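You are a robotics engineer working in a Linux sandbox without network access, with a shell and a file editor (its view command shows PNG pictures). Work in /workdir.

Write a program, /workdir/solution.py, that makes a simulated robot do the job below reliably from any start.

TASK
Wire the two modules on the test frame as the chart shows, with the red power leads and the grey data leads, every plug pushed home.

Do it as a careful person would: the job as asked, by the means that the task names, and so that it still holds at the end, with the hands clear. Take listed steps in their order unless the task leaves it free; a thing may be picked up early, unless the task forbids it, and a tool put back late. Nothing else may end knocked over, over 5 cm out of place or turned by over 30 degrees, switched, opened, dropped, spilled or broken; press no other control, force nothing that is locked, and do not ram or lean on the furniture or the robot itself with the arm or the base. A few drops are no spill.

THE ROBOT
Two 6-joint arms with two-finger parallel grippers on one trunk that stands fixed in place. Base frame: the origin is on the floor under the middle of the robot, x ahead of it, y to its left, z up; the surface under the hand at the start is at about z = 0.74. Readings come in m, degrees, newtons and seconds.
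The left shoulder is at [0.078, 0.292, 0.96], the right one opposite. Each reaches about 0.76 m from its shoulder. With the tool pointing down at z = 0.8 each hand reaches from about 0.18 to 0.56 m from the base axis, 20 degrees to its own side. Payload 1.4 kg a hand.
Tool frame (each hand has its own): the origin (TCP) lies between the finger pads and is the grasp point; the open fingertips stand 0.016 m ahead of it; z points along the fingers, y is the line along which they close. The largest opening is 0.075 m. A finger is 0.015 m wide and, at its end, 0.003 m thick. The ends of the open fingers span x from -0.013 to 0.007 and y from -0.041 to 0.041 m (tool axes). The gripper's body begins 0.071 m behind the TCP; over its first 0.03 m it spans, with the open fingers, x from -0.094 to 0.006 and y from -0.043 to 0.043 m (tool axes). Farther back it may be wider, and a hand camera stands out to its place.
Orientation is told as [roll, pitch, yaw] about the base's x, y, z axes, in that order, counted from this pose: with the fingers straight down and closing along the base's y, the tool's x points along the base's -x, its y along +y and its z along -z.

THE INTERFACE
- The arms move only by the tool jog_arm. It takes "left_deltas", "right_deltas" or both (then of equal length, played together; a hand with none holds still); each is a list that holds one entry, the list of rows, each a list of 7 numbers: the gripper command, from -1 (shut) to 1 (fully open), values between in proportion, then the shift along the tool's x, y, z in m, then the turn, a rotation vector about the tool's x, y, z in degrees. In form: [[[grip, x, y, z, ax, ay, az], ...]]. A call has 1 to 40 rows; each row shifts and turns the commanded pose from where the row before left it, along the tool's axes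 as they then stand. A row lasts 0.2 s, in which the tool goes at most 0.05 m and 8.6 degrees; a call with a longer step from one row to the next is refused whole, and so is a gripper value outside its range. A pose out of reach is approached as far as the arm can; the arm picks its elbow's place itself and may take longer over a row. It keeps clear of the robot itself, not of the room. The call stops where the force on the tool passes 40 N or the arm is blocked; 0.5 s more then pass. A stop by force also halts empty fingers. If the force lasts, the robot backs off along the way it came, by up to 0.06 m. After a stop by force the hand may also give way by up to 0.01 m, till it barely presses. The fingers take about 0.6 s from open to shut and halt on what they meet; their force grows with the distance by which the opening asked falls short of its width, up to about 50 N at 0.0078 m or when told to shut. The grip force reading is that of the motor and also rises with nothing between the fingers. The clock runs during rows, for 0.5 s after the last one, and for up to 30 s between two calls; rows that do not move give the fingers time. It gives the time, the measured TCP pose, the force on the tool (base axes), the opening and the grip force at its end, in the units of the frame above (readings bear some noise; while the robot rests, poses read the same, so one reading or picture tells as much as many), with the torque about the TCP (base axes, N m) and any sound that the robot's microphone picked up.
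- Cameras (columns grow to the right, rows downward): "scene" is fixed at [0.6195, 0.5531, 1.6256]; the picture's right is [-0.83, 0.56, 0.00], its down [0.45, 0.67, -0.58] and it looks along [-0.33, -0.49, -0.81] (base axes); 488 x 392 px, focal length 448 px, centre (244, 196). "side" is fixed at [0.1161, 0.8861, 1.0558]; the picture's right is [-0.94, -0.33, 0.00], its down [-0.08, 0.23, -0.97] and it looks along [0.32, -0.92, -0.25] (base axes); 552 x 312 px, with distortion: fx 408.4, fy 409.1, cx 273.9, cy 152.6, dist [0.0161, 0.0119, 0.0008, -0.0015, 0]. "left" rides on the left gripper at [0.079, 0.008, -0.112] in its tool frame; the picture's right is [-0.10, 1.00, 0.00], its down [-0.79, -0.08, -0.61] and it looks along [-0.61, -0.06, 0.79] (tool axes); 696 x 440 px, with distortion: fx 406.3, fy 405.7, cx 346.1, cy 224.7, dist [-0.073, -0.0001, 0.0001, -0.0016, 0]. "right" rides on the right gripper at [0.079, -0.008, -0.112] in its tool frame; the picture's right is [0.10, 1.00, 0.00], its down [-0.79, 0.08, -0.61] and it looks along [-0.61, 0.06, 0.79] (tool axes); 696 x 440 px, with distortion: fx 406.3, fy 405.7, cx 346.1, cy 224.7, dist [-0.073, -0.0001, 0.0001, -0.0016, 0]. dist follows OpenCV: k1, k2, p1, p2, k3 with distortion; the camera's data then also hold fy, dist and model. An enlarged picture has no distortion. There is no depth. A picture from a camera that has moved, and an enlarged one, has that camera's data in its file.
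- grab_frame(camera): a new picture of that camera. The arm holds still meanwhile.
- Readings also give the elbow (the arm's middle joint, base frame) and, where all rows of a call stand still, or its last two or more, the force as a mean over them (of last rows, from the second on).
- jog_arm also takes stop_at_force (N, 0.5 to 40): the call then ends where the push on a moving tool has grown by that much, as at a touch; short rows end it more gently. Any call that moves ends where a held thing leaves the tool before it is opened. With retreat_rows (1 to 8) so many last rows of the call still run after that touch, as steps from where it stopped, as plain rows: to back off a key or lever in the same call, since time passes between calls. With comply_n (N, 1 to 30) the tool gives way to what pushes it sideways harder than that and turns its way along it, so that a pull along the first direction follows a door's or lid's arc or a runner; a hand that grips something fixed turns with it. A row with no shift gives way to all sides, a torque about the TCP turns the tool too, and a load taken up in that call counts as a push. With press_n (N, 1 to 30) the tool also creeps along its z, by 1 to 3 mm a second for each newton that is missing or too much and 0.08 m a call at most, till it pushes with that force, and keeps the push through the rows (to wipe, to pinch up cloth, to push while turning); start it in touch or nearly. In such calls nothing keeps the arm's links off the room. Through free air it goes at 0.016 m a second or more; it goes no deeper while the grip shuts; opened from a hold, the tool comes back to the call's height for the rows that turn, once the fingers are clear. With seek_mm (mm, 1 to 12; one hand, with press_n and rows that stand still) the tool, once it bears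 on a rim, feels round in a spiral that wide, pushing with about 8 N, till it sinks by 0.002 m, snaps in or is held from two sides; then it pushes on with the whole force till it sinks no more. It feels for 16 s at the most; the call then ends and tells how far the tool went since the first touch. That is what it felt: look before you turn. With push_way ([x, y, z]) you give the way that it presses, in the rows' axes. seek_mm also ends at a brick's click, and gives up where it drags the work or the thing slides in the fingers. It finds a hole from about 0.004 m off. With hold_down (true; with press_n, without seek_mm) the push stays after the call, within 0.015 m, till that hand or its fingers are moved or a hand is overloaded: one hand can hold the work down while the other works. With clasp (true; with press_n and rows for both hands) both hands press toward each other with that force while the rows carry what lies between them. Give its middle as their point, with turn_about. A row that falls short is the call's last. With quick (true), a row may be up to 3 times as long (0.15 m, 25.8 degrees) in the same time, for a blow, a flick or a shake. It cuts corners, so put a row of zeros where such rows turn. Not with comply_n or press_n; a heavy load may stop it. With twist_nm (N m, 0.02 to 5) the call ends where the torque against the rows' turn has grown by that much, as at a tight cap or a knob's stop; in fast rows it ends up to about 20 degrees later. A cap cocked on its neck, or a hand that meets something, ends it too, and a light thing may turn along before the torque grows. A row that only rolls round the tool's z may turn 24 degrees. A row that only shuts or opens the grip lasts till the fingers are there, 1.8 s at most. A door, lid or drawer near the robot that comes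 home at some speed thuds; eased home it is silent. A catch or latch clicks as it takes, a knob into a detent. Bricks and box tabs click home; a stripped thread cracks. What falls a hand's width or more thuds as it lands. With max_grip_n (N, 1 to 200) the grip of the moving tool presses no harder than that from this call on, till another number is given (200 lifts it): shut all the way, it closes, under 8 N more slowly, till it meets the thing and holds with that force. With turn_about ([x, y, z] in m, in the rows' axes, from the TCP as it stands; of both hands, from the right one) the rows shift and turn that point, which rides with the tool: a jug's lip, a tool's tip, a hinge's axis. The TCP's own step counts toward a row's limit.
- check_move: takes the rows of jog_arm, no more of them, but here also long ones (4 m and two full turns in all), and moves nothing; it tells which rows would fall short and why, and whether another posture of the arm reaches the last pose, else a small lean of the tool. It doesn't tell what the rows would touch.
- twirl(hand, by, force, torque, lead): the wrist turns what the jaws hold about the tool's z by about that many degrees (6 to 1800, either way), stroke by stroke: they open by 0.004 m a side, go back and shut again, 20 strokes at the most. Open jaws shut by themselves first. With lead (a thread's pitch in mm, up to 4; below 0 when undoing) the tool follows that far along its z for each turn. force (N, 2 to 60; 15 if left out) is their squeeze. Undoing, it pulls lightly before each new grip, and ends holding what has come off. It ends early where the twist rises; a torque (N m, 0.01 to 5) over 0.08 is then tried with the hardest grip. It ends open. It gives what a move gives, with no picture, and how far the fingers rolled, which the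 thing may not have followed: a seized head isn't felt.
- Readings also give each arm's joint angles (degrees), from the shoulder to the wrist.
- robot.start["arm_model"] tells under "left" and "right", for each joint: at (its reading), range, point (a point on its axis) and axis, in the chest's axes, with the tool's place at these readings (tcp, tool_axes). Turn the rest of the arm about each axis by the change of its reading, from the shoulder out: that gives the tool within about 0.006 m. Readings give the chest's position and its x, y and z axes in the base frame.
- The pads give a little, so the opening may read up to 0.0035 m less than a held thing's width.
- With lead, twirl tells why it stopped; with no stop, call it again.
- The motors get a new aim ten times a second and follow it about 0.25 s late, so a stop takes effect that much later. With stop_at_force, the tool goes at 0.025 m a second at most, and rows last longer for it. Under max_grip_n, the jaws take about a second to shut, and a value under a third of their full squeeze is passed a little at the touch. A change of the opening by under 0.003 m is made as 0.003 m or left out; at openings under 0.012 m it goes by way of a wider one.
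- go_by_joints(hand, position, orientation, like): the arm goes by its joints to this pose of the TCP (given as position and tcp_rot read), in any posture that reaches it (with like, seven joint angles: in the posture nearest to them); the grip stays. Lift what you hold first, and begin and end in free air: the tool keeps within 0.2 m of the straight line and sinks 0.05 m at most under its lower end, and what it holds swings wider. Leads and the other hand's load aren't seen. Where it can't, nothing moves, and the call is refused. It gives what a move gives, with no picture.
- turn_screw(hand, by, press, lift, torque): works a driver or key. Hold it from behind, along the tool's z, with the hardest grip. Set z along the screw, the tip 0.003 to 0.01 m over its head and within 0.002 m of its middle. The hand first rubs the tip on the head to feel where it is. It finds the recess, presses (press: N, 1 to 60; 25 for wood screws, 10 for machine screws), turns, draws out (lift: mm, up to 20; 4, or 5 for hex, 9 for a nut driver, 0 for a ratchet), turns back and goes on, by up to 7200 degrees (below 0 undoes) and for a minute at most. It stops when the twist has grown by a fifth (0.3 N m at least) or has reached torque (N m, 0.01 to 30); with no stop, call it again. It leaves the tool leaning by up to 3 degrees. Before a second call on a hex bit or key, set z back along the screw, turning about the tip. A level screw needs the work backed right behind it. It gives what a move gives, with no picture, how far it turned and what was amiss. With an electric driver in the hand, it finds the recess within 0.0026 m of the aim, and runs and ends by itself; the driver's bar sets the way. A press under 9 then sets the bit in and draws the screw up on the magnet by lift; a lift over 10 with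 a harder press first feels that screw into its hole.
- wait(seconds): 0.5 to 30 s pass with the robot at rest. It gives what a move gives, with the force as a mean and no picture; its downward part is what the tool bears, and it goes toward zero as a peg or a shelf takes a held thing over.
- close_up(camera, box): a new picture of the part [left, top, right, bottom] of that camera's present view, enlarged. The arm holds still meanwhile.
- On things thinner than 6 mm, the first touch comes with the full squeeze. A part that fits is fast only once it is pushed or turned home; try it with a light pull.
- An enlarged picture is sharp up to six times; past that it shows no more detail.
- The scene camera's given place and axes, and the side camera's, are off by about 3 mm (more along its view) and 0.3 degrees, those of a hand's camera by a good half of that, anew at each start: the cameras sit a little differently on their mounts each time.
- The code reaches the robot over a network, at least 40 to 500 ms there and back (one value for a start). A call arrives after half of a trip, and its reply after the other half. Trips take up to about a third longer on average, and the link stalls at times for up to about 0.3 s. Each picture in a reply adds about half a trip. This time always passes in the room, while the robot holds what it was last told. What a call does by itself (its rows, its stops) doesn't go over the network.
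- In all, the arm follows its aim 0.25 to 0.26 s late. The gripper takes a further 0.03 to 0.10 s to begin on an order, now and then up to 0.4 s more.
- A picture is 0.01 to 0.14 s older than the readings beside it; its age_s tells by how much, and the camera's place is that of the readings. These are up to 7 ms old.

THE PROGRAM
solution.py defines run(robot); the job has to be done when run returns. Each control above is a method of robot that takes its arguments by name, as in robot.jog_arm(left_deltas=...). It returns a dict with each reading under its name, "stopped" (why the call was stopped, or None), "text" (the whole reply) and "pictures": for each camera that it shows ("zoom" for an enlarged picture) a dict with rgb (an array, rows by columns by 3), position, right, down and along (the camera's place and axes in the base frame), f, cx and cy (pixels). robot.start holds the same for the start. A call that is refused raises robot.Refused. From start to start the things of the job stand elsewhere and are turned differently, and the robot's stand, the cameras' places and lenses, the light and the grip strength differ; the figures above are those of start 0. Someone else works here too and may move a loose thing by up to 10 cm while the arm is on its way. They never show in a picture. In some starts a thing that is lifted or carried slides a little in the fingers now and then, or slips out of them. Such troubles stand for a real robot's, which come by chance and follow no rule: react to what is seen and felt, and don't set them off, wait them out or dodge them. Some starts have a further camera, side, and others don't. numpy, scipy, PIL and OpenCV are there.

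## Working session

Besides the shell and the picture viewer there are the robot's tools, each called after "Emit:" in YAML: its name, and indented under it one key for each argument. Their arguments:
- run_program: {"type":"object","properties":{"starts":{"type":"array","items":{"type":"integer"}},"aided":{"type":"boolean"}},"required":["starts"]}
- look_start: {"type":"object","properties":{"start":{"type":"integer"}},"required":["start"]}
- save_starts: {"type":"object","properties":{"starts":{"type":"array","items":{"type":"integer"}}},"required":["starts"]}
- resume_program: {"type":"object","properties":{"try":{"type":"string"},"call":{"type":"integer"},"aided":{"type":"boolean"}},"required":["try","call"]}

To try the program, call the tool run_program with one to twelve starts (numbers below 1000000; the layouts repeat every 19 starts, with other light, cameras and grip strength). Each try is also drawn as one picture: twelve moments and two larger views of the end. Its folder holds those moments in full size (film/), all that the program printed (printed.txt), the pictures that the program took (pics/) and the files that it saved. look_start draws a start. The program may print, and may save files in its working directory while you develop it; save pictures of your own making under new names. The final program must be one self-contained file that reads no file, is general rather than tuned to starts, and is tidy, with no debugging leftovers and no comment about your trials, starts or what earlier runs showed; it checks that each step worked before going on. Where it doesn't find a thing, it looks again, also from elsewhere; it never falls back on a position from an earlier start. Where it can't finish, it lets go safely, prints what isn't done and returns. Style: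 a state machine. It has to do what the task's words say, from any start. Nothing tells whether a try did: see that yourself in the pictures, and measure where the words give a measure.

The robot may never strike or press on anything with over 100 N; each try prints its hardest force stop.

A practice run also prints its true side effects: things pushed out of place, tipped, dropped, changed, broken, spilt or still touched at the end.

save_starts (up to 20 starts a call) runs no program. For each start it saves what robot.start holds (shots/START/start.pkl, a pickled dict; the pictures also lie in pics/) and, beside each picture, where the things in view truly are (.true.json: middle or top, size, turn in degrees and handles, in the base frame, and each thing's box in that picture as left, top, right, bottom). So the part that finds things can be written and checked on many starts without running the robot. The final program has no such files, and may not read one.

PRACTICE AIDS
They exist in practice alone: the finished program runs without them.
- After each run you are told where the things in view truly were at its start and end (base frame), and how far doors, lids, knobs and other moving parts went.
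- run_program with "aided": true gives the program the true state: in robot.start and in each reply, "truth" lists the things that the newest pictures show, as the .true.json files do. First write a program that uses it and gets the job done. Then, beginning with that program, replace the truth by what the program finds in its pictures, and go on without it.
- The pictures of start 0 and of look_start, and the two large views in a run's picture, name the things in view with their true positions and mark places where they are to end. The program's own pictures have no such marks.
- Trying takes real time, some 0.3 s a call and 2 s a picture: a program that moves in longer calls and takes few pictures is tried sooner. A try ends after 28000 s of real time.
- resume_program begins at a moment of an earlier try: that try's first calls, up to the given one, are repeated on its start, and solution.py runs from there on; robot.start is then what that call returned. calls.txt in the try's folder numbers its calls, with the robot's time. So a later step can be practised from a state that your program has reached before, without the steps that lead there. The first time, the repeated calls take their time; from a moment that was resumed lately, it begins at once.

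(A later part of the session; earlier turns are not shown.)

```bash
cd /workdir && wc -l src/* && cat src/10_base.py src/20_shapes.py src/30_view.py
```

```text
   88 src/10_base.py
  190 src/20_shapes.py
  181 src/30_view.py
  136 src/40_arm.py
   91 src/50_rig.py
   68 src/60_sight.py
  296 src/70_plugs.py
   48 src/80_find.py
  432 src/90_job.py
 1530 total
import functools
import itertools

import cv2
import numpy as np
from scipy.spatial.transform import Rotation

MM = 1e-3
DEG = np.pi / 180
X, Y, Z = np.eye(3)
TABLE_Z = 0.74
HANDS = ("left", "right")
SIDE = {"left": 1, "right": -1}


# ---------------------------------------------------------------- poses (4 x 4 matrices)

def skew(v):
    return np.array([[0, -v[2], v[1]], [v[2], 0, -v[0]], [-v[1], v[0], 0]])


def turn(vector):
    """Rotation matrix of a rotation vector."""
    angle = np.linalg.norm(vector)
    if angle < 1e-12:
        return np.eye(3)
    k = skew(vector / angle)
    return np.eye(3) + np.sin(angle) * k + (1 - np.cos(angle)) * k @ k


def pose(rotation=np.eye(3), place=(0, 0, 0)):
    result = np.eye(4)
    result[:3, :3], result[:3, 3] = rotation, place
    return result


def shift(x, y, z):
    return pose(place=(x, y, z))


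def inverse(t):
    return pose(t[:3, :3].T, -t[:3, :3].T @ t[:3, 3])


def apply(t, points):
    return np.asarray(points) @ t[:3, :3].T + t[:3, 3]


def from_step(step):
    """Pose of a step: a rotation vector, then a shift."""
    return pose(turn(step[:3]), step[3:])


def step_between(a, b):
    """The step from pose a to pose b, in a's axes."""
    t = inverse(a) @ b
    return np.r_[Rotation.from_matrix(t[:3, :3]).as_rotvec(), t[:3, 3]]


def gap(a, b):
    """Distance and angle between two poses."""
    step = step_between(a, b)
    return np.linalg.norm(step[3:]), np.linalg.norm(step[:3])


def adjoint(t):
    """Carries small steps from the axes of t to those that t is given in."""
    r = t[:3, :3]
    return np.block([[r, np.zeros((3, 3))], [skew(t[:3, 3]) @ r, r]])


def between(a, b, part):
    return a @ from_step(step_between(a, b) * part)


def spread(degrees, millimetres):
    """Covariance of a step with these standard deviations."""
    return np.diag(np.r_[np.ones(3) * degrees * DEG, np.ones(3) * millimetres * MM] ** 2)


def unit(vectors):
    return vectors / (np.linalg.norm(vectors, axis=-1, keepdims=True) + 1e-12)


def tool_axes(roll, pitch, yaw):
    return Rotation.from_euler("xyz", [roll, pitch, yaw], degrees=True).as_matrix() @ np.diag([-1.0, 1, -1])


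# ---------------------------------------------------------------- the things' shapes (mm)

# The test frame's axes: origin on the table under the middle of the near row of sockets,
# x towards the modules, y to the left.
BOXES = {  # x from, x to, y from, y to, top
    "supply": (-40, 22, -5, 155, 40),
    "sender": (-40, 22, -152.5, -37.5, 34),
    "blue": (60, 122, 7, 157, 36),
    "green": (60, 122, -157, -7, 36),
}
PLATE = (-57, 205, -168, 168, 6)
PANELS = (122, 198, -157, 157, 20)
SOCKETS = {  # kind, place
    "A": ("power", (0, 123, 40)),
    "B": ("power", (0, 75, 40)),
    "C": ("power", (0, 27, 40)),
    "X": ("data", (0, -69, 34)),
    "Y": ("data", (0, -121, 34)),
    "blue IN": ("data", (100, 130, 36)),
    "blue 5 V": ("power", (100, 82, 36)),
    "blue OUT": ("data", (100, 34, 36)),
    "green IN": ("data", (100, -34, 36)),
    "green 5 V": ("power", (100, -82, 36)),
    "green OUT": ("data", (100, -130, 36)),
}
# A plug's axes: origin in the middle of its body, y across its width, z along its nose.
BODY = {"power": np.array([6.5, 10, 12]), "data": np.array([6.5, 13, 12])}  # half sizes
NOSE = {"power": np.array([3.25, 7, 4]), "data": np.array([3.0, 10, 4])}
NOSE_MIDDLE = np.array([0, 0, 16])
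BODY_ROUNDING, NOSE_ROUNDING = 1.25, 0.35
BOOT_RADII, BOOT_LENGTH = (4.5, 3.0), 10


def edge_points(start, end, outward, contrast, weight, spacing):
    """Points along an edge. Columns: place (m), direction, outward normal, contrast, weight.

    The contrast is 1 where the outer side is brighter, -1 where it is darker, 0 if unknown.
    """
    start, end = np.array(start, float), np.array(end, float)
    count = max(2, round(np.linalg.norm(end - start) / spacing))
    places = start + np.outer((np.arange(count) + 0.5) / count, end - start)
    return np.c_[places * MM, np.tile([*unit(end - start), *outward, contrast, weight], (count, 1))]


def rectangle_points(x0, x1, y0, y1, z, contrast, weight, corner, spacing):
    sides = [((x0, y0 + corner), (x0, y1 - corner), -X), ((x1, y0 + corner), (x1, y1 - corner), X),
             ((x0 + corner, y0), (x1 - corner, y0), -Y), ((x0 + corner, y1), (x1 - corner, y1), Y)]
    return np.vstack([edge_points((*a, z), (*b, z), out, contrast, weight, spacing) for a, b, out in sides])


def frame_outline():
    parts = []
    for kind, (x, y, z) in SOCKETS.values():
        if kind == "power":
            parts.append(rectangle_points(x - 9.05, x + 9.05, y - 12.05, y + 12.05, z, -1, 1, 2, 4))
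            parts.append(rectangle_points(x - 3.7, x + 3.7, y - 7.6, y + 7.6, z, 1, 0.3, 1, 4))
        else:
            parts.append(rectangle_points(x - 9, x + 9, y - 15, y + 15, z, 1 if x == 0 else 0, 1, 2, 4))
            parts.append(rectangle_points(x - 3.2, x + 3.2, y - 10.3, y + 10.3, z, 1, 0.3, 1, 4))
    for x0, x1, y0, y1, z in BOXES.values():
        parts.append(rectangle_points(x0, x1 - 0.6, y0 + 0.3, y1 - 0.3, z, 0, 0.15, 4, 9))
    plate = rectangle_points(*PLATE, 1, 0.15, 4, 9)
    return np.vstack(parts + [plate[plate[:, 0] < 0.1]])


FRAME_OUTLINE = frame_outline()


def finger_outline(opening):
    """Edges of both finger tips as the hand's camera sees them, in the tool's axes."""
    corners = [((-16.8, 0.4, 5.2), (-7.7, 0.4, 15.1), -Y), ((-4.9, 0.3, 16.3), (2.1, 0.3, 16.5), -Y),
               ((5.4, 0.5, 15.0), (5.8, 2.5, 15.3), Z), ((5.0, 3.7, 12.7), (4.1, 8.5, -10.5), Y),
               ((4.8, 9.7, -14.8), (5.4, 14.2, -27.2), Y)]
    parts = []
    for side in (-1, 1):
        for a, b, outward in corners:
            ends = [(np.array(p) + (0, opening / 2 / MM, 0)) * (1, side, 1) for p in (a, b)]
            parts.append(edge_points(*ends, outward * (1, side, 1), 0, 1, 1.5))
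    return np.vstack(parts)


def hidden_by_box(eye, points, low, high):
    """For each point, whether the box lies between it and the eye."""
    sight = points - eye
    sight[np.abs(sight) < 1e-9] = 1e-9
    a, b = (low - eye) / sight, (high - eye) / sight
    enters, leaves = np.minimum(a, b).max(-1), np.maximum(a, b).min(-1)
    return (enters < leaves) & (enters < 1) & (leaves > 0)


def box_edges(middle, half, rounding, spacing):
    """Points on a rounded box's twelve edges, with their directions and their two faces' normals."""
    rows, inner = [], half - rounding
    for axis, u, v in itertools.product(range(3), (-1, 1), (-1, 1)):
        along, first, second = np.eye(3)[axis], u * np.eye(3)[axis - 1], v * np.eye(3)[axis - 2]
        count = max(2, round(2 * inner[axis] / spacing))
        for s in ((np.arange(count) + 0.5) / count * 2 - 1) * (inner[axis] - 0.4):
            rows.append([middle + s * along + (first + second) * inner, along, first, second])
    return np.array(rows)


def box_outline(edges, rounding, eye):
    """The edges of a rounded box that face the eye: place, direction, normal, and whether on its rim."""
    places, along, first, second = edges.transpose(1, 0, 2)
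    facing = [((eye - places) * face).sum(1) for face in (first, second)]
    rim = facing[0] * facing[1] <= 0
    normal = unit(np.cross(places - eye, along))
    normal *= np.sign((normal * (first + second)).sum(1) + 1e-9)[:, None]
    places = places + rounding * np.where(rim[:, None], normal, unit(first + second))
    crease = np.minimum(*facing) > 0.2 * np.linalg.norm(eye)
    return np.c_[places, along, normal, rim][rim | crease]


def boot_outline(eye):
    """The sides of the cable's boot and the far half of its foot, as box_outline gives them."""
    toward = unit(eye * (1, 1, 0))
    side, rows = np.cross(Z, toward), []
    for sign, part in itertools.product((-1, 1), np.linspace(0.1, 0.9, 7)):
        radius = BOOT_RADII[0] + part * (BOOT_RADII[1] - BOOT_RADII[0])
        rows.append([*(sign * radius * side - Z * (12 + part * BOOT_LENGTH)), *Z, *(sign * side), 1])
    if eye[2] < -0.25 * np.linalg.norm(eye):
        for angle in np.linspace(-1.1, 1.1, 7):
            outward = np.cos(angle) * toward + np.sin(angle) * side
            rows.append([*(BOOT_RADII[0] * outward - Z * 12), *np.cross(Z, outward), *outward, 1])
    return np.array(rows)


def box_corners(x0, x1, y0, y1, z0, z1):
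    return np.array(list(itertools.product((x0, x1), (y0, y1), (z0, z1))), float) * MM


class Shape:
    """A plug's shape. Edgewise, it is turned a quarter round its nose, so that y lies across its thickness."""

    def __init__(self, kind, edgewise):
        order = [1, 0, 2] if edgewise else [0, 1, 2]
        self.kind, self.edgewise = kind, edgewise
        self.body, self.nose = BODY[kind][order], NOSE[kind][order]
        self.width = 2 * self.body[1] * MM
        self.hinge = self.body * (1, 0, -1) * MM  # the corner about which it turns in a light grip
        self.body_edges = box_edges(np.zeros(3), self.body, BODY_ROUNDING, 1.3)
        self.nose_edges = box_edges(NOSE_MIDDLE, self.nose, NOSE_ROUNDING, 1.3)
        signs = box_corners(-1, 1, -1, 1, -1, 1)
        self.hulls = [signs * self.body, signs * self.nose + NOSE_MIDDLE * MM, box_corners(-4, 4, -4, 4, -22, -12)]
        self.corners = np.vstack(self.hulls[:2])
        self.skin = np.vstack([self.corners, self.body_edges[::4, 0] * MM])

    def outline(self, eye):
        """The plug's edges as seen from a point given in its own axes."""
        eye, body, nose = eye / MM, self.body, self.nose
        shell = box_outline(self.body_edges, BODY_ROUNDING, eye)
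        shell = shell[~hidden_by_box(eye, shell[:, :3], np.array([-4, -4, -24]), np.array([4, 4, -12.5]))]
        shell = shell[~hidden_by_box(eye, shell[:, :3], NOSE_MIDDLE - nose, NOSE_MIDDLE + nose)]
        tip = box_outline(self.nose_edges, NOSE_ROUNDING, eye)
        rest = np.vstack([tip[tip[:, 2] > 13], boot_outline(eye)])
        points = np.vstack([shell, rest[~hidden_by_box(eye, rest[:, :3], 0.3 - body, body - 0.3)]])
        return np.c_[points[:, :3] * MM, points[:, 3:9], np.zeros(len(points)), 0.25 + 0.75 * points[:, 9]]


SHAPES = {(kind, edgewise): Shape(kind, edgewise) for kind in BODY for edgewise in (False, True)}

# The hand, in the tool's axes. A finger is given by levels: z, x from, x to, thickness.
FINGER = np.array([(16, -6, 5, 3.2), (5, -16.8, 5.2, 5.7), (-10, -26, 5.5, 9), (-28, -45, 6, 15), (-53, -93, 7, 38),
                   (-72, -94, 7, 42)])
PALM, CAMERA, WRIST = (-94, 8, -85, 85, -95, -68), (52, 106, -30, 30, -140, -92), (-82, -4, -40, 40, -240, -95)


def finger_level(level, opening, side):
    z, back, front, thickness = level * MM
    return np.array([(x, side * (opening / 2 + out), z) for x in (back, front) for out in (0, thickness)])


def gripper_hulls(opening):
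    """Convex parts of the fingers and the palm."""
    return [box_corners(*PALM)] + [np.vstack([finger_level(level, opening, side) for level in pair])
                                   for side in (-1, 1) for pair in zip(FINGER, FINGER[1:])]


@functools.lru_cache
def hand_points(opening):
    """Points all over the hand, close enough together to stand for it."""
    points = []
    for z, side in itertools.product(np.arange(16, -72, -2.0), (-1, 1)):
        level = np.array([np.interp(-z, -FINGER[:, 0], column) for column in FINGER.T])
        a, b, c, d = finger_level(level, opening, side)
        points += [np.linspace(a, b, 4), np.linspace(b, d, 9), c[None]]
    for x0, x1, y0, y1, z0, z1 in (PALM, CAMERA, WRIST):
        grid = itertools.product(np.linspace(x0, x1, 7), np.linspace(y0, y1, 9), np.linspace(z0, z1, 4))
        points.append(np.array(list(grid)) * MM)
    return np.vstack(points)
# ---------------------------------------------------------------- pictures and edge fitting

def given_camera_pose(picture):
    u, _, vt = np.linalg.svd(np.array([picture["right"], picture["down"], picture["along"]], float).T)
    return pose(u @ vt, picture["position"])


def sample(image, pixels):
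    """Interpolates an image at an array of pixel places."""
    grid = (pixels - 0.5).astype(np.float32).reshape(len(pixels), -1, 2)
    values = cv2.remap(image, grid[..., 0], grid[..., 1], cv2.INTER_LINEAR, borderMode=cv2.BORDER_REPLICATE)
    return values.reshape(pixels.shape[:-1] + image.shape[2:])


class View:
    """A picture with its lens and the best known pose of its camera."""

    def __init__(self, picture, camera_pose=None):
        self.rgb = np.asarray(picture["rgb"], np.float32)
        self.height, self.width = self.rgb.shape[:2]
        self.pose = given_camera_pose(picture) if camera_pose is None else camera_pose
        self.focal = np.array([picture["f"], picture.get("fy", picture["f"])], float)
        self.centre = np.array([picture["cx"], picture["cy"]], float)
        self.distortion = np.array(picture.get("dist", np.zeros(5)), float)
        self.blocked = np.zeros((self.height, self.width), np.float32)

    @property
    def eye(self):
        return self.pose[:3, 3]

    def depth(self, points):
        return (np.asarray(points) - self.eye) @ self.pose[:3, 2]

    def project(self, points):
        local = (np.asarray(points) - self.eye) @ self.pose[:3, :3]
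        flat = local[..., :2] / np.maximum(local[..., 2:], 1e-3)
        if self.distortion.any():
            k1, k2, p1, p2, k3 = self.distortion
            x, y = flat[..., 0], flat[..., 1]
            r = np.minimum(x * x + y * y, 2.0)
            gain = 1 + r * (k1 + r * (k2 + r * k3))
            flat = np.stack([x * gain + 2 * p1 * x * y + p2 * (r + 2 * x * x),
                             y * gain + 2 * p2 * x * y + p1 * (r + 2 * y * y)], -1)
        return flat * self.focal + self.centre

    def rays(self, pixels):
        lens = np.array([[self.focal[0], 0, self.centre[0]], [0, self.focal[1], self.centre[1]], [0, 0, 1]])
        flat = cv2.undistortPoints(np.array(pixels, float).reshape(-1, 1, 2), lens, self.distortion)[:, 0]
        return unit(np.c_[flat, np.ones(len(flat))] @ self.pose[:3, :3].T)

    def shows(self, points, margin=2):
        """Which points lie in the picture and clear of what is known to block it."""
        pixels = self.project(points)
        inside = (pixels > margin).all(-1) & (pixels < (self.width - margin, self.height - margin)).all(-1)
        return inside & (self.depth(points) > 0.03) & (sample(self.blocked, pixels) < 0.5)

    def block(self, points, margin=0):
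        """Marks the convex hull of these points as not to be looked at."""
        hull = cv2.convexHull(np.clip(self.project(points), -9000, 9000).astype(np.int32))
        cv2.fillConvexPoly(self.blocked, hull, 1.0)
        if margin:
            cv2.polylines(self.blocked, [hull], True, 1.0, int(2 * margin))

    def box_round(self, points):
        """A part of the picture, of the picture's shape, that holds these points."""
        pixels, size = self.project(points), np.array([self.width, self.height])
        half = size / 2 * np.clip((np.ptp(pixels, axis=0) / size).max(), 1 / 6, 1)
        middle = np.clip((pixels.min(0) + pixels.max(0)) / 2, half, size - half)
        return [round(float(value)) for value in (*(middle - half), *(middle + half))]

    def from_above(self, low, high, z, step):
        """The picture laid on a level rectangle (rows along x), which cells it shows, and their places."""
        x, y = np.meshgrid(*(np.arange(a, b, step) for a, b in zip(low, high)), indexing="ij")
        places = np.dstack([x, y, np.full_like(x, z)])
        return sample(self.rgb, self.project(places)), self.shows(places), places

    def outline_in_picture(self, outline, where):
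        """The outline's shown points, their pixels, and their normals and tangents (per mm) there."""
        outline = outline[self.shows(apply(where, outline[:, :3]))]
        pixels = self.project(apply(where, outline[:, :3]))
        tangents = self.project(apply(where, outline[:, :3] + outline[:, 3:6] * MM)) - pixels
        outward = self.project(apply(where, outline[:, :3] + outline[:, 6:9] * MM)) - pixels
        normals = unit(tangents[:, ::-1] * (-1, 1))
        return outline, pixels, normals * np.sign((normals * outward).sum(1))[:, None], tangents

    def find_edges(self, pixels, normals, tangents, contrast, reach):
        """Offset along each normal to the likeliest edge within reach, and whether there is one."""
        offsets = np.arange(-reach - 1.5, reach + 1.51, 0.5)
        sideways = np.linspace(-0.8, 0.8, 7)
        grid = (pixels[:, None, None] + offsets[:, None, None] * normals[:, None, None]
                + sideways[:, None] * tangents[:, None, None])
        profile = sample(self.rgb, grid).mean(2)
        profile = (profile[:, :-2] + profile[:, 1:-1] + profile[:, 2:]) / 3
        slope, offsets = profile[:, 4:] - profile[:, :-4], offsets[3:-3]
        strength = np.linalg.norm(slope, axis=2) * (contrast[:, None] * slope.sum(2) >= 0)
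        peak = (strength[:, 1:-1] >= strength[:, :-2]) & (strength[:, 1:-1] > strength[:, 2:])
        score = peak * np.sqrt(strength[:, 1:-1]) * np.exp(-(offsets[1:-1] / reach) ** 2)
        rows, best = np.arange(len(pixels)), score.argmax(1) + 1
        before, top, after = (strength[rows, best + k] for k in (-1, 0, 1))
        fine = 0.25 * (before - after) / np.minimum(before - 2 * top + after, -1e-6)
        found = (score.max(1) > 0) & (top > 2.5 + 0.03 * profile[rows, best + 2].mean(1))
        return offsets[best] + np.clip(fine, -0.5, 0.5), found


class Fit:
    """The pose at which an outline lies best on a view's edges, given a start and its covariance.

    outline(eye) gives the edge points for an eye in the thing's axes. information and pull
    describe what the picture alone says about a step from that pose; support is the share
    of the shown edge that was found, and amount its weight.
    """

    def __init__(self, view, outline, start, covariance, reaches, expected=None, noise=1.0):
        expected = start if expected is None else expected
        prior = np.linalg.inv(covariance)
        self.pose, self.information, self.pull = start, np.zeros((6, 6)), np.zeros(6)
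        self.support = self.amount = 0.0
        for reach in reaches:
            points = outline(apply(inverse(self.pose), view.eye))
            if view.shows(apply(self.pose, points[:, :3])).sum() < 8:
                self.support = self.amount = 0.0
                return
            points, pixels, normals, tangents = view.outline_in_picture(points, self.pose)
            offsets, found = view.find_edges(pixels, normals, tangents, points[:, 9], reach)
            targets = pixels + offsets[:, None] * normals
            places, width = points[:, :3], max(0.7, reach / 3)
            for _ in range(3):
                pixels = view.project(apply(self.pose, places))
                errors = ((targets - pixels) * normals).sum(1)
                slopes = np.stack([((view.project(apply(self.pose, places + 1e-5 * axis)) - pixels)
                                    * normals).sum(1) / 1e-5 for axis in np.eye(3)], 1)
                jacobian = np.c_[np.cross(places, slopes), slopes]
                weights = found * points[:, 10] / (1 + (errors / width) ** 2) ** 2 / noise ** 2
                self.information = jacobian.T @ (jacobian * weights[:, None])
                self.pull = jacobian.T @ (weights * errors)
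                step = np.linalg.solve(self.information + prior,
                                       self.pull + prior @ step_between(self.pose, expected))
                self.pose = self.pose @ from_step(step)
                self.pull = self.pull - self.information @ step
            self.points, self.agrees = points, found & (np.abs(errors) < 1.3 * width)
            self.amount = (self.agrees * points[:, 10]).sum()
            self.support = self.amount / points[:, 10].sum()
        self.covariance = np.linalg.inv(self.information + prior)


def edge_maps(view, blur, margin):
    """For each of twelve directions, how much of a clean edge across it each pixel shows (0 to 1)."""
    level = cv2.GaussianBlur(np.log(view.rgb + 12), (0, 0), blur)
    grey = level.mean(2, keepdims=True)
    level = np.dstack([grey, (level - grey) * 1.5])
    gx, gy = (cv2.Sobel(level, -1, *order) * blur / 3.2 for order in ((1, 0), (0, 1)))
    xx, yy, xy = (gx * gx).sum(2), (gy * gy).sum(2), (gx * gy).sum(2)
    size = np.sqrt(xx + yy) + 1e-6
    weight = np.minimum(size / 0.25, 1) ** 0.7 * (1 - view.blocked) / size ** 2
    maps = [np.maximum(weight * ((xx - yy) * np.cos(angle) + 2 * xy * np.sin(angle) - 0.3 * size ** 2) / 0.7, 0)
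            for angle in np.arange(12) * np.pi / 6]
    return np.pad(np.array(maps, np.float32), ((0, 0), (margin, margin), (margin, margin)))


def best_slide(view, outline, candidates, reach, blur, count=1):
    """Slides the outline, at each candidate pose, over the picture; gives the best (score, pose) pairs."""
    margin, stride = int(reach) + 2, max(1, int(blur * 1.2))
    maps = edge_maps(view, blur, margin)
    line = np.arange(-(int(reach) // stride), int(reach) // stride + 1) * stride
    slides = np.stack(np.meshgrid(line, line), -1).reshape(-1, 2)
    jumps, results = slides @ (1, maps.shape[2]), []
    for where in candidates:
        points = outline(apply(inverse(where), view.eye))
        points = points[points[:, 10] > 0.2]
        if view.shows(apply(where, points[:, :3])).sum() < 8:
            continue
        points, pixels, normals, _ = view.outline_in_picture(points, where)
        thin = slice(None, None, 1 + len(points) // 200)
        weights, pixels, normals = points[thin, 10].astype(np.float32), pixels[thin], normals[thin]
        layers = np.round(np.arctan2(normals[:, 1], normals[:, 0]) * 12 / np.pi).astype(int) % 12
        at = np.ravel_multi_index((layers, *(pixels.astype(int) + margin).T[::-1]), maps.shape)
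        scores = maps.ravel()[at + jumps[:, None]] @ weights / (weights.sum() + 10)
        best = scores.argmax()
        swing = turn(np.cross(*view.rays([pixels.mean(0), pixels.mean(0) + slides[best]])))
        results.append((scores[best], pose(swing, view.eye - swing @ view.eye) @ where))
    return sorted(results, key=lambda result: -result[0])[:count]
```

```bash
cd /workdir && cat src/40_arm.py src/50_rig.py
```

```text
# ---------------------------------------------------------------- the arms

class Arm:
    """An arm's kinematics, and the errors of its readings as learnt from pictures of the test frame.

    The errors are: joint offsets (6), sag of the joints under the hand's weight (6), a step
    of the arm's base (6) and a step of the hand (6).
    """

    JOINTS = [0, 1, 3, 4, 5, 6]
    ERROR_SPREAD = np.r_[np.array([2, 2, 2, 4, 3, 3]) * DEG, np.array([0.01, 3, 3, 12, 3, 3]) * DEG,
                         np.full(3, 0.7 * DEG), np.full(3, 16 * MM), np.full(3, 0.25 * DEG), np.full(3, 4 * MM)]
    UNEXPLAINED = spread(0.12, 0.35)
    STIFFNESS = np.array([400, 350, 350, 15, 12.5, 12.5])  # of the joints, N m a radian
    LEAST_BEND = 42 * DEG  # of the elbow; a straighter arm doesn't follow its commands
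    FLEX = 1 / 6000  # of the links, m a newton

    def __init__(self, hand, start):
        model = start["arm_model"][hand]
        chest = pose(np.array(start["chest axes"], float).T, start["chest position"])
        self.hand, self.grip = hand, 1.0
        self.rest = np.array(model["at"])[self.JOINTS] * DEG
        self.limits = np.array(model["range"])[self.JOINTS] * DEG
        self.limits[2, 0] = self.LEAST_BEND
        self.pivots = apply(chest, np.array(model["point"])[self.JOINTS])
        self.axes = unit(np.array(model["axis"], float)[self.JOINTS]) @ chest[:3, :3].T
        self.update(start)
        self.rest_pose = self.command = self.reading
        self.lens = start["pictures"][hand]
        self.given_mount = inverse(self.reading) @ given_camera_pose(self.lens)
        self.mount = self.given_mount
        self.errors, self.covariance = np.zeros(24), np.diag(self.ERROR_SPREAD ** 2)
        self.sightings = []

    def update(self, reply):
        name = self.hand
        self.reading = pose(tool_axes(*reply[name + "_tcp_rot"]), reply[name + "_position"])
        self.joints = np.array(reply[name + "_joint angles"])[self.JOINTS] * DEG
        self.opening = reply[name + "_opening"]
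        self.force = np.array(reply[name + "_ft_force"])

    def chain(self, joints):
        """The tool's pose as it would read at these joint angles, and the joints' pivots and axes."""
        rotation, offset, pivots, axes = np.eye(3), np.zeros(3), [], []
        for pivot, axis, angle in zip(self.pivots, self.axes, joints - self.rest):
            pivots.append(rotation @ pivot + offset)
            axes.append(rotation @ axis)
            swing = turn(axes[-1] * angle)
            rotation, offset = swing @ rotation, swing @ (offset - pivots[-1]) + pivots[-1]
        return pose(rotation, offset) @ self.rest_pose, np.array(pivots), np.array(axes)

    def camera_at(self, joints, reading):
        """The camera's true pose at a reading, and how a step of it (base axes) depends on the errors."""
        plain, pivots, axes = self.chain(joints)
        weights = [(apply(plain, (-0.045, 0, -0.11)), 1.0, 6), (pivots[3], 0.7, 3), (pivots[2], 0.8, 2)]
        torques = sum(mass * (np.cross(at - pivots, -Z) * axes).sum(1) * (np.arange(6) < carriers)
                      for at, mass, carriers in weights)
        torques[1:3] -= (0.6, 0.35)
        bent, pivots, axes = self.chain(joints + self.errors[:6] + self.errors[6:12] * torques)
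        hand = from_step(self.errors[12:18]) @ bent @ inverse(plain) @ reading @ from_step(self.errors[18:])
        by_joint = np.c_[axes, np.cross(pivots, axes)].T
        return hand @ self.given_mount, np.hstack([by_joint, by_joint * torques, np.eye(6), adjoint(hand)])

    def tool_at(self, joints, reading):
        return self.camera_at(joints, reading)[0] @ inverse(self.mount)

    @property
    def tool(self):
        return self.tool_at(self.joints, self.reading)

    @property
    def camera(self):
        return self.camera_at(self.joints, self.reading)[0]

    def doubt(self, thing):
        """Covariance of a fixed thing's pose, in its own axes, as this arm's camera would see it."""
        camera, jacobian = self.camera_at(self.joints, self.reading)
        jacobian, own = adjoint(inverse(thing)) @ jacobian, adjoint(inverse(thing) @ camera)
        return jacobian @ self.covariance @ jacobian.T + 4 * own @ self.UNEXPLAINED @ own.T

    def learn(self, view, fit, frame):
        """Refits the errors with one more sighting of the test frame."""
        seen = inverse(view.pose) @ fit.pose
        own = adjoint(inverse(seen))
        soften = np.linalg.inv(np.eye(6) + fit.information @ own @ self.UNEXPLAINED @ own.T)
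        self.sightings.append((self.joints, self.reading, seen, soften @ fit.information, soften @ fit.pull))
        for _ in range(3 if len(self.sightings) < 6 else 1):
            information, pull = np.diag(self.ERROR_SPREAD ** -2), -self.errors / self.ERROR_SPREAD ** 2
            for joints, reading, seen, weight, offset in self.sightings:
                camera, jacobian = self.camera_at(joints, reading)
                jacobian = adjoint(inverse(frame)) @ jacobian
                information += jacobian.T @ weight @ jacobian
                pull += jacobian.T @ (weight @ step_between(camera @ seen, frame) - offset)
            self.covariance = np.linalg.inv(information)
            self.errors = self.errors + self.covariance @ pull

    def wind_up(self, force, point):
        """How the command has to move (base axes) for the soft joints to press with a force at a point of the hand."""
        plain, pivots, axes = self.chain(self.joints)
        torques = np.cross(axes, apply(plain, point) - pivots) @ force
        return pose(place=force * self.FLEX) @ self.chain(self.joints + torques / self.STIFFNESS)[0] @ inverse(plain)

    def solve(self, reading, joints):
        """Joint angles for a reading, and their least margin to a limit (negative: out of reach)."""
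        for _ in range(30):
            now, pivots, axes = self.chain(joints)
            step = step_between(now, reading)
            error = np.r_[0.2 * now[:3, :3] @ step[:3], now[:3, :3] @ step[3:]]
            if np.linalg.norm(error) < 2e-4:
                return joints, np.minimum(joints - self.limits[:, 0], self.limits[:, 1] - joints).min()
            jacobian = np.c_[0.2 * axes, np.cross(axes, now[:3, 3] - pivots)].T
            change = np.linalg.solve(jacobian.T @ jacobian + 2e-5 * np.eye(6), jacobian.T @ error)
            joints = joints + change * min(1, 0.4 / np.abs(change).max())
        return joints, -1.0

    def aim(self, tool, joints=None):
        """The reading, joint angles and joint margin at which the tool truly has this pose."""
        joints, reading = self.rest if joints is None else joints, tool
        for _ in range(3):
            reading = reading @ inverse(self.tool_at(joints, reading)) @ tool
            joints, margin = self.solve(reading, joints)
        return reading, joints, margin

    def eased(self, reading, joints):
        """The reading, its joint angles and margin, leaning outward where the arm or the wrist needs it."""
        for _ in range(10):
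            found, margin = self.solve(reading, joints)
            stretched = margin == -1 or found[2] < self.LEAST_BEND + DEG
            excess = 4 * DEG if stretched else found[3] - (self.limits[3, 1] - 1.5 * DEG)
            if excess < 0:
                break
            axis = unit(np.cross(reading[:3, 3] - self.pivots[0], Z))
            reading = pose(turn(axis * (excess + 0.3 * DEG)) @ reading[:3, :3], reading[:3, 3])
        return reading, found, margin


# ---------------------------------------------------------------- moving and looking

STILL = np.zeros(6)


class Rig:
    """The robot's controls, in terms of true poses."""

    def __init__(self, robot):
        self.robot = robot
        self.arms = {hand: Arm(hand, robot.start) for hand in HANDS}
        self.heard = ""

    def other(self, arm):
        return self.arms[HANDS[arm.hand == "left"]]

    def jog(self, arm, steps, **options):
        """Plays the steps, in as many calls as it takes; gives why they were stopped, or None."""
        for first in range(0, len(steps), 40):
            rows = [[arm.grip, *map(float, step[3:]), *map(float, step[:3] / DEG)] for step in steps[first:first + 40]]
            reply = self.robot.jog_arm(**{arm.hand + "_deltas": [rows]}, **options)
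            self.heard += str(reply.get("heard") or "")
            for each in self.arms.values():
                each.update(reply)
            arm.command = functools.reduce(np.matmul, map(from_step, steps[first:first + 40]), arm.command)
            if reply["stopped"]:
                arm.command = arm.reading
                return reply["stopped"]
        return None

    def follow(self, arm, readings, stride, swing, **options):
        """Goes from the first of these readings through the others, by at most stride (m) and swing a row."""
        steps = []
        for here, there in zip(readings, readings[1:]):
            distance, angle = gap(here, there)
            count = int(max(1, np.ceil(distance / stride), np.ceil(angle / swing)))
            stations = [between(here, there, k / count) for k in range(count + 1)]
            steps += [step_between(a, b) for a, b in zip(stations, stations[1:])]
        return self.jog(arm, steps, **options)

    def move(self, arm, *tools, stride=0.01, swing=5 * DEG, **options):
        """Takes the tool through these poses on straight lines."""
        readings, joints = [arm.reading], arm.joints
        for tool in tools:
            reading, joints, _ = arm.eased(arm.aim(tool, joints)[0], joints)
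            readings.append(reading)
        return self.follow(arm, readings, stride, swing, **options)

    def sweep(self, arm, *tools, stride=0.03, **options):
        """Takes the tool through these poses, turning the joints evenly in between."""
        readings, joints = [arm.reading], arm.joints
        for tool in tools:
            reading, goal, margin = arm.eased(arm.aim(tool)[0], arm.rest)
            if margin < 0:
                return "out of reach"
            distance, angle = gap(readings[-1], reading)
            count = int(max(1, np.ceil(1.15 * distance / stride), np.ceil(np.abs(goal - joints).max() / (7 * DEG)),
                            np.ceil(angle / (7 * DEG))))
            readings += [arm.chain(joints + (goal - joints) * k / count)[0] for k in range(1, count + 1)]
            joints = goal
        return self.follow(arm, readings, 0.048, 8.4 * DEG, **options)

    def press(self, arm, point, way, force):
        """Goes down by the way, presses straight down with a point of the hand, and lets up again."""
        arm.command = arm.reading
        lowered = shift(0, 0, -way) @ arm.reading
        ramp = [arm.wind_up(-Z * force * part, point) @ lowered for part in np.linspace(0, 1, 9)]
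        if not self.follow(arm, [arm.reading, between(arm.reading, lowered, 0.5), *ramp], 0.02, 5 * DEG):
            self.follow(arm, [arm.command, arm.reading], 0.012, 3 * DEG)

    def set_opening(self, arm, opening, **options):
        arm.grip = float(np.clip(opening / 0.0375 - 1, -1, 1))
        return self.jog(arm, [STILL] * 3, **options)

    def picture(self, camera, box=None):
        if box is None:
            return self.robot.grab_frame(camera=camera)["pictures"][camera]
        return self.robot.close_up(camera=camera, box=box)["pictures"]["zoom"]

    def look(self, arm, points=None, blocking=True):
        """A view from this arm's camera, enlarged to the given points."""
        box = None if points is None else View(arm.lens, arm.camera).box_round(points)
        picture = self.picture(arm.hand, box)
        arm.reading = given_camera_pose(picture) @ inverse(arm.given_mount)
        view = View(picture, arm.camera)
        if blocking:
            for hull in gripper_hulls(arm.opening):
                view.block(apply(arm.tool, hull), 3)
        return view
```

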